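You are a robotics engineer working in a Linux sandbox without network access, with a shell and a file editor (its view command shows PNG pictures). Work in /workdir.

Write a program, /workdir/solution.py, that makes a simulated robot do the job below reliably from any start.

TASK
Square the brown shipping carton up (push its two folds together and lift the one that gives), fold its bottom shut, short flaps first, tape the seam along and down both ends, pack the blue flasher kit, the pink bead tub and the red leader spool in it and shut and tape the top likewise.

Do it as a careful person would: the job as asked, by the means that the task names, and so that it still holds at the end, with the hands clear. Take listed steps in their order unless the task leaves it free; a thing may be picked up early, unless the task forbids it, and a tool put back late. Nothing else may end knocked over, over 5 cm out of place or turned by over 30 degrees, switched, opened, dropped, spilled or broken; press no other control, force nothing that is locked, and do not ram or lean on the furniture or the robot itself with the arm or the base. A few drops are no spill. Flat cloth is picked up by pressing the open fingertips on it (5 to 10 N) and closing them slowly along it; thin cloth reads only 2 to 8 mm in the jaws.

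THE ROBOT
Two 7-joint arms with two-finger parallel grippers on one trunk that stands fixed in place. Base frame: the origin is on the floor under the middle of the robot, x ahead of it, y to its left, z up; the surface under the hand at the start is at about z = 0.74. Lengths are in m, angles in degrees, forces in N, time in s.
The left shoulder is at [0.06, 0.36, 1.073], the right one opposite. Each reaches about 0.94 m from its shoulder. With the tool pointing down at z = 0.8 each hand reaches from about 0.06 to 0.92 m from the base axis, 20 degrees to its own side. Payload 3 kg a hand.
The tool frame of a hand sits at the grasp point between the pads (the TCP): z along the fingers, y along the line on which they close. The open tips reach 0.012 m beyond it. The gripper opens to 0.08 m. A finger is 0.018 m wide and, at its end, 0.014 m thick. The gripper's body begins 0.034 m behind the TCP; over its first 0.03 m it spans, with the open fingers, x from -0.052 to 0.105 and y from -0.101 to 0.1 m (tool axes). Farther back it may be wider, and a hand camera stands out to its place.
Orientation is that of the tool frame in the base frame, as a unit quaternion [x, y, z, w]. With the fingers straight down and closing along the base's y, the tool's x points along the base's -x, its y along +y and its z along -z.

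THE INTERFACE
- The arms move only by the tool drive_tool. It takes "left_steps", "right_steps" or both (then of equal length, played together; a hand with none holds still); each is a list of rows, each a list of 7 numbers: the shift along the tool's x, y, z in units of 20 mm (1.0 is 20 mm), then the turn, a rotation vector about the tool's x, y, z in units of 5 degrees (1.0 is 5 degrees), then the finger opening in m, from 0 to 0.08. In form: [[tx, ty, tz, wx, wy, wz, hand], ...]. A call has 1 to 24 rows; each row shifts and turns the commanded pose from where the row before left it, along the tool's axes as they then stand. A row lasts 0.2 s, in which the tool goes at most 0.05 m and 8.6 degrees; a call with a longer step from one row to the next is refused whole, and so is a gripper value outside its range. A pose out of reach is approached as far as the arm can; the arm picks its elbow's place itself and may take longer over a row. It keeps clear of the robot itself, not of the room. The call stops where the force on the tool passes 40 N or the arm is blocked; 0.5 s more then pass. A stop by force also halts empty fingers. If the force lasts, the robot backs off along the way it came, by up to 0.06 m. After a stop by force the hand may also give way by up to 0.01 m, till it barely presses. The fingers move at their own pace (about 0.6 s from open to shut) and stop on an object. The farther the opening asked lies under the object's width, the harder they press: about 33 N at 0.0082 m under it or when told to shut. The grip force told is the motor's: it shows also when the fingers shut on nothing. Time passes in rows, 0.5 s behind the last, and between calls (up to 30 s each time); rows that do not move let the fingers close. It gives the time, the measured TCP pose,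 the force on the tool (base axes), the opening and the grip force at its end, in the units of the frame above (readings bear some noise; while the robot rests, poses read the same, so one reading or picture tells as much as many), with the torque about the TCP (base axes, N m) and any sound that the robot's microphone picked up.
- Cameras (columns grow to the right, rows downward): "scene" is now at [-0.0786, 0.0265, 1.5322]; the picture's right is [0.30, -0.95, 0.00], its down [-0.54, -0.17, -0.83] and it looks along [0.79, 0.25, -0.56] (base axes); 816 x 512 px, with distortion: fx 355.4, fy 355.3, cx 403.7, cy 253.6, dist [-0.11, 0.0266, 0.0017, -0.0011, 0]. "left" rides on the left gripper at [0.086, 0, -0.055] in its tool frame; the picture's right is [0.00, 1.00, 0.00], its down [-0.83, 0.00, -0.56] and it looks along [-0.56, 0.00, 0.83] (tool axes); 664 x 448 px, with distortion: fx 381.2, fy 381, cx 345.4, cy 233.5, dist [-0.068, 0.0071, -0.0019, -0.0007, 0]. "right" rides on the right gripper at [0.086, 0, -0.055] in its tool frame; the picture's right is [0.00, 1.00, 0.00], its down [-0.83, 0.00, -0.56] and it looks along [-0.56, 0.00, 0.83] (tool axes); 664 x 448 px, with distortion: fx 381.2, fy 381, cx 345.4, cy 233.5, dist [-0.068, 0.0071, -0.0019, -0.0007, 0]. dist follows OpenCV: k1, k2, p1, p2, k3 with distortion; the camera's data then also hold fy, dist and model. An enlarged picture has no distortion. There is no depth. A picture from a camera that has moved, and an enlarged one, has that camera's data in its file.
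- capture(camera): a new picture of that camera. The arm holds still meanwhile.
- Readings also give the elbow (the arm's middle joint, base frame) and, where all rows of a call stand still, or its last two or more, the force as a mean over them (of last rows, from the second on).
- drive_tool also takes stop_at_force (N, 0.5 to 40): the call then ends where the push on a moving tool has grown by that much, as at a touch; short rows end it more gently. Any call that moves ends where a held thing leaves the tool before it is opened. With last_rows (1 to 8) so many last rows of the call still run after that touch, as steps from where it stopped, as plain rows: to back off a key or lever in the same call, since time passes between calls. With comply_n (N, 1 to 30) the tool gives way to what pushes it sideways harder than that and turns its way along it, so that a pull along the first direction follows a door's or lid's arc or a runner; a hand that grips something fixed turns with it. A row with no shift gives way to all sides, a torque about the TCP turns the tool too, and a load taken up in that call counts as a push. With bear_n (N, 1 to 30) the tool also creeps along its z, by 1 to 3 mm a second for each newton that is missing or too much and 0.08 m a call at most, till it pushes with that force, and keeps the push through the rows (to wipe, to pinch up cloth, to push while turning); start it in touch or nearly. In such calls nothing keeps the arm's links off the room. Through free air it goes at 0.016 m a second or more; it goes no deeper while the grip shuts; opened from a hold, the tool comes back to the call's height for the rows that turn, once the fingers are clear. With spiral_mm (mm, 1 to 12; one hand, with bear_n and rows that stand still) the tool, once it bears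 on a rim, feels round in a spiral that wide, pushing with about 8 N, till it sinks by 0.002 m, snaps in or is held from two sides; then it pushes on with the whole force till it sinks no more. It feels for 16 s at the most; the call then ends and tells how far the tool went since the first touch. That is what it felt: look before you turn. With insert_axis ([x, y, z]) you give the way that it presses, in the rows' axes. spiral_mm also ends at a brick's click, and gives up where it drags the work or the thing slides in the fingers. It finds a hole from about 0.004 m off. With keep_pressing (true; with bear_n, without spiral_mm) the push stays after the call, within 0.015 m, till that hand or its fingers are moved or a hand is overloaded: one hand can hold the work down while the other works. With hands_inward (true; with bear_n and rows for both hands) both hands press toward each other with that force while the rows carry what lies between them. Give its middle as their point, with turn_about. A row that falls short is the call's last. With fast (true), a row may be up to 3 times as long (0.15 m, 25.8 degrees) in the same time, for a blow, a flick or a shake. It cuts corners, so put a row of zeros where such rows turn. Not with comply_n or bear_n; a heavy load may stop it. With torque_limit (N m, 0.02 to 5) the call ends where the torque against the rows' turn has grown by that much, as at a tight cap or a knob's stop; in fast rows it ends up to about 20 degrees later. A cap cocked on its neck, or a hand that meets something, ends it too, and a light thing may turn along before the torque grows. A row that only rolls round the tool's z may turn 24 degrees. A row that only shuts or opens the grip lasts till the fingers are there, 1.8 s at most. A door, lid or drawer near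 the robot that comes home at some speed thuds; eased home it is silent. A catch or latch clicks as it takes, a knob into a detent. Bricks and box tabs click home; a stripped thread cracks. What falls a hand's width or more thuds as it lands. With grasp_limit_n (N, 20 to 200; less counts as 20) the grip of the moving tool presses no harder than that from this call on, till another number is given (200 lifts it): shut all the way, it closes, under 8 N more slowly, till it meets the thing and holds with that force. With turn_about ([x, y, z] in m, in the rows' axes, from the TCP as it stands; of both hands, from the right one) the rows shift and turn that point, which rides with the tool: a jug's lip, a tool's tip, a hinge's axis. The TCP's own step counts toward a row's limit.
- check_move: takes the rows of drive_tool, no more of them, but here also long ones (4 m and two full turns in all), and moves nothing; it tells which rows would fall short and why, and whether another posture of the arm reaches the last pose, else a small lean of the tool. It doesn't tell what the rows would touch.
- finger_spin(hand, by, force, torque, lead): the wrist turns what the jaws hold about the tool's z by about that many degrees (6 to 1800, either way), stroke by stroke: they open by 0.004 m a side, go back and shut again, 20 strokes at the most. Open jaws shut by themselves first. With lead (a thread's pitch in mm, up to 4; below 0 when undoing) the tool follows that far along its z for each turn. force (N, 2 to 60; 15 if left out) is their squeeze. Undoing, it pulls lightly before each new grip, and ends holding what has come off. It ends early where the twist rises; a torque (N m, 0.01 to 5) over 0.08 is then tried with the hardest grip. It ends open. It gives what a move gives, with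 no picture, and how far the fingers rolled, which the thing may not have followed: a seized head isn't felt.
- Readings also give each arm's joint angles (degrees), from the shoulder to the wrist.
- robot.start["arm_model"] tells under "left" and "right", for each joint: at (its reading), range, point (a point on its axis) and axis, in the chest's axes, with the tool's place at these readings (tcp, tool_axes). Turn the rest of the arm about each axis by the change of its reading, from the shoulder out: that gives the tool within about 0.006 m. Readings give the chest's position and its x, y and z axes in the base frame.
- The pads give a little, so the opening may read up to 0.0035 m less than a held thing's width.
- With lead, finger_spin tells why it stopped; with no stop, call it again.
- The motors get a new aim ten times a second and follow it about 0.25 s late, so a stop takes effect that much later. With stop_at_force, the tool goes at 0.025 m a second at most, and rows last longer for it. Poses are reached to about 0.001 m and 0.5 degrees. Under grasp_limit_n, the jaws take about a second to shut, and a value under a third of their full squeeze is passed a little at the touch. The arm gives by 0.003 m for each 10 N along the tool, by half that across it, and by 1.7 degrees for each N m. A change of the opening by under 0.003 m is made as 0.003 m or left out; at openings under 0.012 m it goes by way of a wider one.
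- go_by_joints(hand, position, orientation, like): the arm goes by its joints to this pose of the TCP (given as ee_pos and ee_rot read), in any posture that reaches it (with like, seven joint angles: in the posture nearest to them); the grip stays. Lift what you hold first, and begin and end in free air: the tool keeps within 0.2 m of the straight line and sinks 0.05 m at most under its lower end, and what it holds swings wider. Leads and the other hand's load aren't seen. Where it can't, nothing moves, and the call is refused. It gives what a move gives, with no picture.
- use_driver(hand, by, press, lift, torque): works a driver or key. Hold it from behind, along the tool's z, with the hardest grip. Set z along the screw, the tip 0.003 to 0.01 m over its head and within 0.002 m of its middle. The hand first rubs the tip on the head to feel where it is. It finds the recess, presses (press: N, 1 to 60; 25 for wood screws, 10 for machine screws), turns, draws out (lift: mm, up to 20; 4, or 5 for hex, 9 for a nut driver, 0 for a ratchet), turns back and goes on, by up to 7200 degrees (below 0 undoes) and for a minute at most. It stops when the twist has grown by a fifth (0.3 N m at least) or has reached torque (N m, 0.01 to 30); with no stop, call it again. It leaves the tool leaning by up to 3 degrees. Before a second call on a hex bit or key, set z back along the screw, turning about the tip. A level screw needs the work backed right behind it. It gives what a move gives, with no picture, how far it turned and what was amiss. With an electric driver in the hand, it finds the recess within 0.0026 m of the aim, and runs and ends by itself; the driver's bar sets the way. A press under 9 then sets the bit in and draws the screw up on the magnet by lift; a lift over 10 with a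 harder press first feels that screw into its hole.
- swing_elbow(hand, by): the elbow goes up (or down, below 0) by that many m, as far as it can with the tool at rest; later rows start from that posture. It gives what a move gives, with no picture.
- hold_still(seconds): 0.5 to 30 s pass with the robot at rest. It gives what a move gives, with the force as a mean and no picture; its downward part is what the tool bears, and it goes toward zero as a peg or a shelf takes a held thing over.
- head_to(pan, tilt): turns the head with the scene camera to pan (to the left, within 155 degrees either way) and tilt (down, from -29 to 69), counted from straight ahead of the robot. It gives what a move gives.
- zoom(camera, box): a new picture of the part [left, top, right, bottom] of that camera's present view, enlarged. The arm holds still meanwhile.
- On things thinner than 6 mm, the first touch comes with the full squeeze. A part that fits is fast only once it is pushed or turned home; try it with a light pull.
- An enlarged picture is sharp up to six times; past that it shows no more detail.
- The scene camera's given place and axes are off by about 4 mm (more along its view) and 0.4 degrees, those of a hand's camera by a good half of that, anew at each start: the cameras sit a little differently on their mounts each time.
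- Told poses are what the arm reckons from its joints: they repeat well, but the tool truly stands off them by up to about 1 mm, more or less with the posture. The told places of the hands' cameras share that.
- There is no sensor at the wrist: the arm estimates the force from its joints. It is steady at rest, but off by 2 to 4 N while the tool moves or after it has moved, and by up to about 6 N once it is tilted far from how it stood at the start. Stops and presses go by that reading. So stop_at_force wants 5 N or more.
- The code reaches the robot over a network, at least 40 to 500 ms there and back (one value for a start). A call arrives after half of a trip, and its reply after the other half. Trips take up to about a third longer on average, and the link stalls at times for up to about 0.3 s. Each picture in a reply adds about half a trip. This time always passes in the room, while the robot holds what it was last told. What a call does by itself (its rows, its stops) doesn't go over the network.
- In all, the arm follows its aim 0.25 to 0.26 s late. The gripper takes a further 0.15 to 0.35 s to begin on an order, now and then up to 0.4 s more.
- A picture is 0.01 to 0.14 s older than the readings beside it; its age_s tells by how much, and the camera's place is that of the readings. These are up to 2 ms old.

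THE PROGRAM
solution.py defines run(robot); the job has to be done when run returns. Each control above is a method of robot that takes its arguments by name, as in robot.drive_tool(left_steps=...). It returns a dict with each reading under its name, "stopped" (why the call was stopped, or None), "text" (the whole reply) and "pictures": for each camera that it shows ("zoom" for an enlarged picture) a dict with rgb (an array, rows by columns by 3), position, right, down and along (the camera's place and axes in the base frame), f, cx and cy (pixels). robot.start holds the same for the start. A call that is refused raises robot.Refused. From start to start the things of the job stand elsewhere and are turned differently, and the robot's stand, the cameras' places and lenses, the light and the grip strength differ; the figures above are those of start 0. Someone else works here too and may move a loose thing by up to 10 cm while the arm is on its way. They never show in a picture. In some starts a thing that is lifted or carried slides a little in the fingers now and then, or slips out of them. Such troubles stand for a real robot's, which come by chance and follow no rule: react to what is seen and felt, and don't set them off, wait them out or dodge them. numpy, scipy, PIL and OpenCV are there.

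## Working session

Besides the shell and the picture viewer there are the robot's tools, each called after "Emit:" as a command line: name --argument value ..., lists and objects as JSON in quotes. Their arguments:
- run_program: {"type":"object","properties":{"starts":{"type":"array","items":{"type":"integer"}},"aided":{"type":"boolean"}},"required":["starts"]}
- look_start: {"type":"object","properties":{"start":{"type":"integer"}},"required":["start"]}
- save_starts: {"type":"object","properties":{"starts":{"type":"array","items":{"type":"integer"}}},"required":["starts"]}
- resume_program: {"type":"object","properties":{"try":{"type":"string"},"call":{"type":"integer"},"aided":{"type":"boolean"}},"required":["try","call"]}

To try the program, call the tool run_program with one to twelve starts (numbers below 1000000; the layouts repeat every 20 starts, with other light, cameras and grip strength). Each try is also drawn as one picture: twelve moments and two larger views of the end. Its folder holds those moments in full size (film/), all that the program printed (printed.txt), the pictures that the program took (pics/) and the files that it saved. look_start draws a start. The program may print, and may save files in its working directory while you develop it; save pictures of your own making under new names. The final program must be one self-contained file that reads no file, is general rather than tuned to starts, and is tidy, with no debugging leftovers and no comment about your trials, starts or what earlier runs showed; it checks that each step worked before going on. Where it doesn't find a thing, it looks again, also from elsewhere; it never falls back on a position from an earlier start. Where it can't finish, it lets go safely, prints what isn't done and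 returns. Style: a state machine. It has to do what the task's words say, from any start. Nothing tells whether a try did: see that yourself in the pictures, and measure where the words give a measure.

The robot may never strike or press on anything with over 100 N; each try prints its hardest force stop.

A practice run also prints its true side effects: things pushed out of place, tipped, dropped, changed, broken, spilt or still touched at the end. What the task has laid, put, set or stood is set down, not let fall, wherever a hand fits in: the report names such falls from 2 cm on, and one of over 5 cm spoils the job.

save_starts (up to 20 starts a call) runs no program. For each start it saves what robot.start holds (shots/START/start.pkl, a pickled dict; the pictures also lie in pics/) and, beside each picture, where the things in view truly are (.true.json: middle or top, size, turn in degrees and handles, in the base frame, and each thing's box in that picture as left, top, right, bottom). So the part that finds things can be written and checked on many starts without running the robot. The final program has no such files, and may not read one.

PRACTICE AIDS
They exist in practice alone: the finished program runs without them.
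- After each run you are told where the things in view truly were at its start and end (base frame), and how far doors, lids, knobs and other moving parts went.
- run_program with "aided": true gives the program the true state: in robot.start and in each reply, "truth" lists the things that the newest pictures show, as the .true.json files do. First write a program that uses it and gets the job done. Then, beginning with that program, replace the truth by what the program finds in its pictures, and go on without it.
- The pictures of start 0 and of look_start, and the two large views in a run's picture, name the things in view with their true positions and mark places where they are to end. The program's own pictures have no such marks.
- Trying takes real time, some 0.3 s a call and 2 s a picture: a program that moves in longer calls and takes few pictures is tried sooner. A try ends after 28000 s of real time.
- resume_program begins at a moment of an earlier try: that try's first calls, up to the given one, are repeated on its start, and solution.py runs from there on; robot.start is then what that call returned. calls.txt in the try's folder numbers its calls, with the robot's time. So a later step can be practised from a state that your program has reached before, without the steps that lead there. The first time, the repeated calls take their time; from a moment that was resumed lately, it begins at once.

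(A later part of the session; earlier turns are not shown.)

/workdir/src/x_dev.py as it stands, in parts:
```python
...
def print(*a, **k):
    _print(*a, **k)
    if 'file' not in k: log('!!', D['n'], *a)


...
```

```bash
cd /workdir/runs; head -c 600 106_start66/calls.txt; echo; f(){ awk '{print $0}' $1/calls.txt | sed -E 's/^ *[0-9]+[ :.]+//; s/[-0-9.]+//g' | cut -c1-40; }; diff <(f 106_start65) <(f 106_start66) | head -80; ls 106_start66/pics | grep png | tr '\n' ' '; echo; ls 106_start65/pics | grep png | tr '\n' ' '
```

```text
1 1.3 s head_to
2 1.9 s capture
3 3.7 s drive_tool
4 6.9 s go_by_joints
5 11.0 s go_by_joints
6 11.5 s capture
7 12.4 s capture
8 13.1 s zoom
9 23.1 s drive_tool
10 23.7 s capture
11 25.5 s drive_tool
12 30.4 s drive_tool
13 30.9 s capture
14 33.5 s drive_tool
15 36.9 s drive_tool
16 39.2 s drive_tool
17 40.9 s hold_still
18 42.4 s drive_tool
19 46.1 s drive_tool
20 48.0 s drive_tool
21 49.7 s drive_tool
22 51.6 s drive_tool
23 53.2 s drive_tool
24 53.7 s capture
25 55.5 s drive_tool
26 57.2 s go_by_joints
27 60.5 s go_by_joints
28 61.0 s capture
29 61.9 s capture
30 62.7 s zoom
31 67.3 s driv
39a40,57
>  s go_by_joints
>  s go_by_joints
>  s capture
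>  s capture
>  s zoom
>  s drive_tool
>  s drive_tool
>  s drive_tool
>  s drive_tool
>  s drive_tool
>  s drive_tool
>  s drive_tool
>  s drive_tool
>  s drive_tool
>  s drive_tool
>  s drive_tool
>  s hold_still
>  s drive_tool
58d75
<  s drive_tool
163d179
<  s drive_tool
181a198
>  s drive_tool
252a270
>  s drive_tool
000_left.png 000_right.png 000_scene.png 002_scene.png 007_left.png 008_right.png 010_zoom.png 013_right.png 017_right.png 032_right.png 037_left.png 038_right.png 039_zoom.png 055_left.png 056_right.png 057_zoom.png 082_left.png 083_right.png 084_zoom.png 107_left.png 108_right.png 109_zoom.png 124_left.png 125_right.png 126_zoom.png 139_left.png 140_right.png 141_zoom.png 171_left.png 172_right.png 173_zoom.png 186_left.png 187_right.png 188_zoom.png 190_right.png 193_right.png 240_right.png 244_left.png 245_right.png 246_zoom.png 258_left.png 259_right.png 260_zoom.png 273_left.png 274_right.png 275_zoom.png 288_left.png 289_right.png 290_zoom.png 302_left.png 303_right.png 304_zoom.png 307_left.png 311_left.png 325_left.png 328_left.png 329_right.png 330_zoom.png 332_left.png 336_left.png 349_left.png 352_left.png 353_right.png 354_zoom.png 356_left.png 361_left.png 374_left.png 378_left.png 379_right.png 380_zoom.png 391_left.png 392_right.png 393_zoom.png 403_left.png 404_right.png 405_zoom.png 432_left.png 433_right.png 435_zoom.png 446_left.png 447_right.png 448_zoom.png 450_right.png 453_right.png 497_right.png 502_left.png 503_right.png 504_zoom.png 515_left.png 516_right.png 517_zoom.png 519_right.png 522_right.png 534_right.png 
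000_left.png 000_right.png 000_scene.png 002_scene.png 007_left.png 008_right.png 009_zoom.png 012_right.png 016_right.png 030_right.png 034_left.png 036_right.png 037_zoom.png 054_left.png 055_right.png 056_zoom.png 082_left.png 083_right.png 084_zoom.png 099_left.png 101_right.png 102_zoom.png 116_left.png 117_right.png 118_zoom.png 149_left.png 150_right.png 151_zoom.png 164_left.png 165_right.png 166_zoom.png 168_right.png 172_right.png 218_right.png 223_left.png 224_right.png 225_zoom.png 237_left.png 238_right.png 239_zoom.png 253_left.png 254_right.png 255_zoom.png 268_left.png 269_right.png 270_zoom.png 282_left.png 283_right.png 284_zoom.png 286_left.png 290_left.png 304_left.png 307_left.png 308_right.png 309_zoom.png 311_left.png 315_left.png 328_left.png 331_left.png 332_right.png 333_zoom.png 335_left.png 340_left.png 353_left.png 356_left.png 357_right.png 358_zoom.png 370_left.png 371_right.png 372_zoom.png 382_left.png 383_right.png 384_zoom.png 412_left.png 413_right.png 414_zoom.png 425_left.png 426_right.png 427_zoom.png 429_right.png 433_right.png 477_right.png 481_left.png 482_right.png 483_zoom.png 494_left.png 495_right.png 496_zoom.png 499_right.png 502_right.png 513_right.png 
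```

View /workdir/runs/106_start66/film.png

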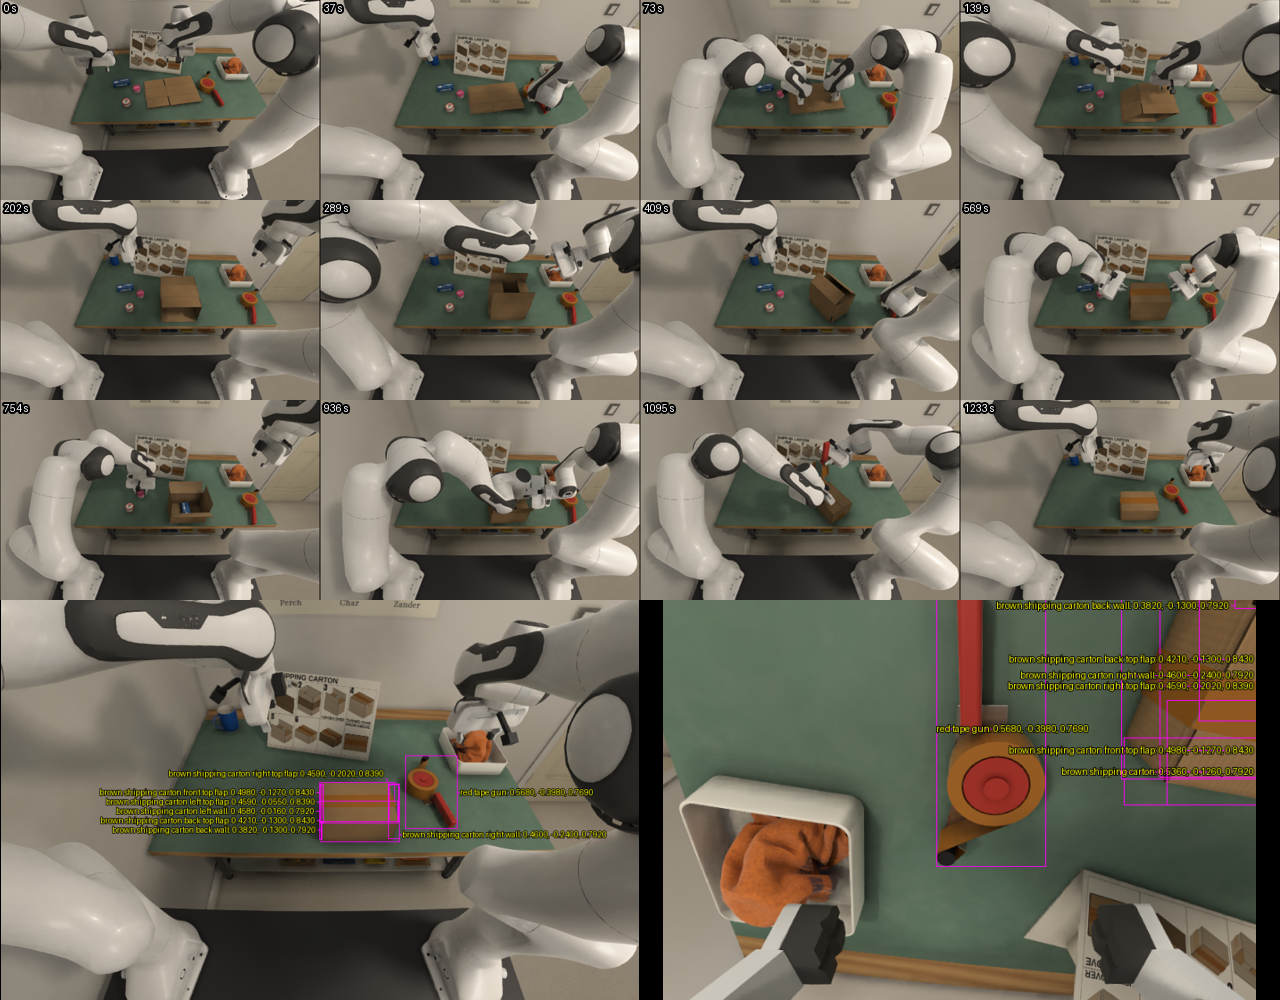

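```bash
cd /workdir; sed -n 28,62p runs/106_start66/calls.txt | tr '\n' ';'; echo; grep -n "^import\|^from\|open(\|imread\|imwrite\|pickle\|truth" solution.py; python3 -c "import ast;ast.parse(open('solution.py').read());print('parses')"; cmp solution.py runs/106_start66/solution.py && echo identical; n=$(grep -n "def .*flat" solution.py); echo "$n"; grep -n -A32 "def lay_\|def straighten\|def place_flat\|def align" solution.py | head -90
```

```text
28 61.0 s capture;29 61.9 s capture;30 62.7 s zoom;31 67.3 s drive_tool;32 69.3 s drive_tool;33 72.1 s drive_tool;34 73.4 s drive_tool;35 74.6 s drive_tool;36 75.9 s drive_tool;37 80.4 s drive_tool;38 82.6 s drive_tool;39 85.0 s drive_tool;40 88.1 s go_by_joints;41 89.9 s go_by_joints;42 90.5 s capture;43 91.3 s capture;44 92.2 s zoom;45 98.6 s drive_tool;46 101.3 s drive_tool;47 104.4 s drive_tool;48 106.7 s drive_tool;49 113.2 s drive_tool;50 117.1 s drive_tool;51 118.9 s drive_tool;52 120.3 s drive_tool;53 121.5 s drive_tool;54 125.5 s drive_tool;55 130.0 s drive_tool;56 136.1 s hold_still;57 139.3 s drive_tool;58 140.8 s drive_tool;59 142.9 s drive_tool;60 145.1 s go_by_joints;61 149.0 s go_by_joints;62 149.5 s capture;
2:import copy
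3:import itertools
4:import math
5:import re
6:from collections import Counter
7:from contextlib import contextmanager, suppress
8:from dataclasses import dataclass, replace
9:from functools import partial
11:import cv2
12:import numpy as np
13:from scipy.spatial.transform import Rotation as Rot
parses
identical
780:def drag(arms, flat, end):
782:    def on(side, z, place=flat):
804:def open_carton(arms, flat, skew, higher):
1037:def lay_gun(arms, end, lift, via):
1038-    arms.go(right=[arms.shifted("right", max(0, gun_grasp(end, lift)[0][2] - arms.aim["right"][0][2]) * Z),
1039-                   gun_grasp(via, lift), gun_grasp(end, 0.015)], step=0.03, turn=6)
1040-    arms.go(right=gun_grasp(end), step=0.005)
1041-    arms.grip("right", 0.05)
1042-    arms.go(right=gun_grasp(end, 0.15))
1043-
1044-
1045-def end_grasp(gun, flipped, way):
1046-    """The hand on the handle's end, with its camera toward the nose (way 1) or away from it (way -1)."""
1047-    at = gun.at + gun_axes(gun) @ (GUN_END * [1, -1 if flipped else 1, 1]) + (0.02 if flipped else GUN_HEIGHT) * Z
1048-    return at, tool(leaning(way * gun.u, 15), way * gun.u)
1049-
1050-
1051-def hang_gun(arms, gun, flipped, way):
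1052-    """Raise the gun on its nose, the handle turning between the fingers, until it hangs."""
1053-    p, R = end_grasp(gun, flipped, way)
1054-    nose = (p + GUN_SWING * gun.u - SHOULDER["right"]) * [1, 1, 0]
1055-    nearer = np.clip(np.linalg.norm(nose), 0.4, 0.62) * unit(nose) - nose
1056-    grasp(arms, "right", (p, R), HANDLE_WIDTHS, 20)
1057-    arms.go(right=[(p + GUN_SWING * ((1 - cos(a)) * gun.u + sin(a) * Z) + nearer * a / 90, R) for a in steps(0, 80, 4)])
1058-
1059-
1060:def lay_hanging_gun(arms, end, camera, lift):
1061-    """Carry the hanging gun to a place, stand it on its nose and let it down on its side plate; camera is 1 toward the nose, or -1.
1062-
1063-    Friction takes the gun along a little as the hand tips, so that it leans the right way when it meets the table.
1064-    """
1065-    def on_arc(angle, lean, z=0.0):
1066-        at = end(z=GUN_HEIGHT * cos(angle) + z) + gun_axes(end) @ GUN_END + GUN_SWING * ((1 - cos(angle)) * end.u + sin(angle) * Z)
1067-        return at, tool(leaning(end.u, lean), camera * end.u)
1068-
1069-    arms.go(right=[arms.shifted("right", lift * Z), on_arc(80, -12, lift), on_arc(75, 28, 0.03)], step=0.025, turn=5)
1070-    arms.go(right=[on_arc(a, np.interp(a, [25, 70], [-10, 28]), 0.003) for a in steps(78, 0, 3)])
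1071-    arms.grip("right", 0.05)
1072-    arms.go(right=on_arc(0, -10, 0.1))
1073-
1074-
1075-def tape_seam(arms, box, hinge, firmer=0.0):
1076-    """Roll the tape up one end wall, along the seam and down the other end wall, and cut it there.
1077-
1078-    The roller is pressed on the walls by twisting the hand. A weak grip yields to that, so it has to go on twisting.
1079-    """
1080-    top, t, length = hinge + BOARD / 2, -box.u, 2 * OUT_L
1081-    in_hand = GUN_ROLLER - GUN_GRIP
1082-    twist = np.interp(arms.reading["right_grip_force"], [21, 26, 32], [15, 6, 0]) + firmer
1083-
1084-    def gun(along, z, lean, twisted=0.0, aside=0.0):
1085-        """The roller's middle from the seam's start; lean tips the handle back."""
1086-        G = tool(box.w, t * sin(lean) - Z * cos(lean))
1087-        return box(OUT_L - along, aside, top + z) - G @ in_hand, rot(box.w, -twisted) @ G @ GUN_HOLD, 0.0
1088-
1089-    def roll(*path, step=0.005, turn=2.0):
1090-        arms.sounds.clear()
1091-        arms.go(right=[gun(*p) for p in path], step=step, turn=turn)
1092-
--
1466:    def lay_gun_aside(self):
1467-        if self.arms.holds("right"):
1468-            self.gun = self.bench.gun
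1469-            lay_gun(self.arms, self.gun, 0.24, self.gun)
1470-        elif not self.gun_lies(seen := self.find_gun(), self.bench.gun, 0.04, 20):
1471-            self.move_gun(seen, self.bench.gun)
1472-        else:
1473-            return self.turn_back
1474-        return self.lay_gun_aside
1475-
1476-    def turn_back(self):
1477-        box, end = self.carton().place, self.bench.work
1478-        if self.up == "top":
1479-            end = Place(spot(end.at[0], max(end.at[1], self.gun_home.at[1] + 0.27)), Y)
1480-        if box.near(end, 0.025, 7):
1481-            return self.check_tape
1482-        slide(self.arms, box, end, HINGE[self.up])
1483-        return self.turn_back
1484-
1485-    def check_tape(self):
1486-        box = self.carton().place
1487-        if max(tape_gaps(self.eyes.views, box, HINGE[self.up])) > 0.007:
1488-            if self.strips >= self.MOST_STRIPS:
1489-                raise Stuck("the tape does not stick all along")
1490-            print(f"check_tape: the tape on the {self.up} has a gap")
1491-            return self.turn_for_tape
1492-        self.done(f"tape the {self.up}")
1493-        self.strips = 0
1494-        return self.lay_down if self.up == "bottom" else self.return_gun
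1495-
1496:    def lay_down(self):
1497-        seen = self.carton("bottom", "side")
1498-        if seen.model.stance == "side":
```

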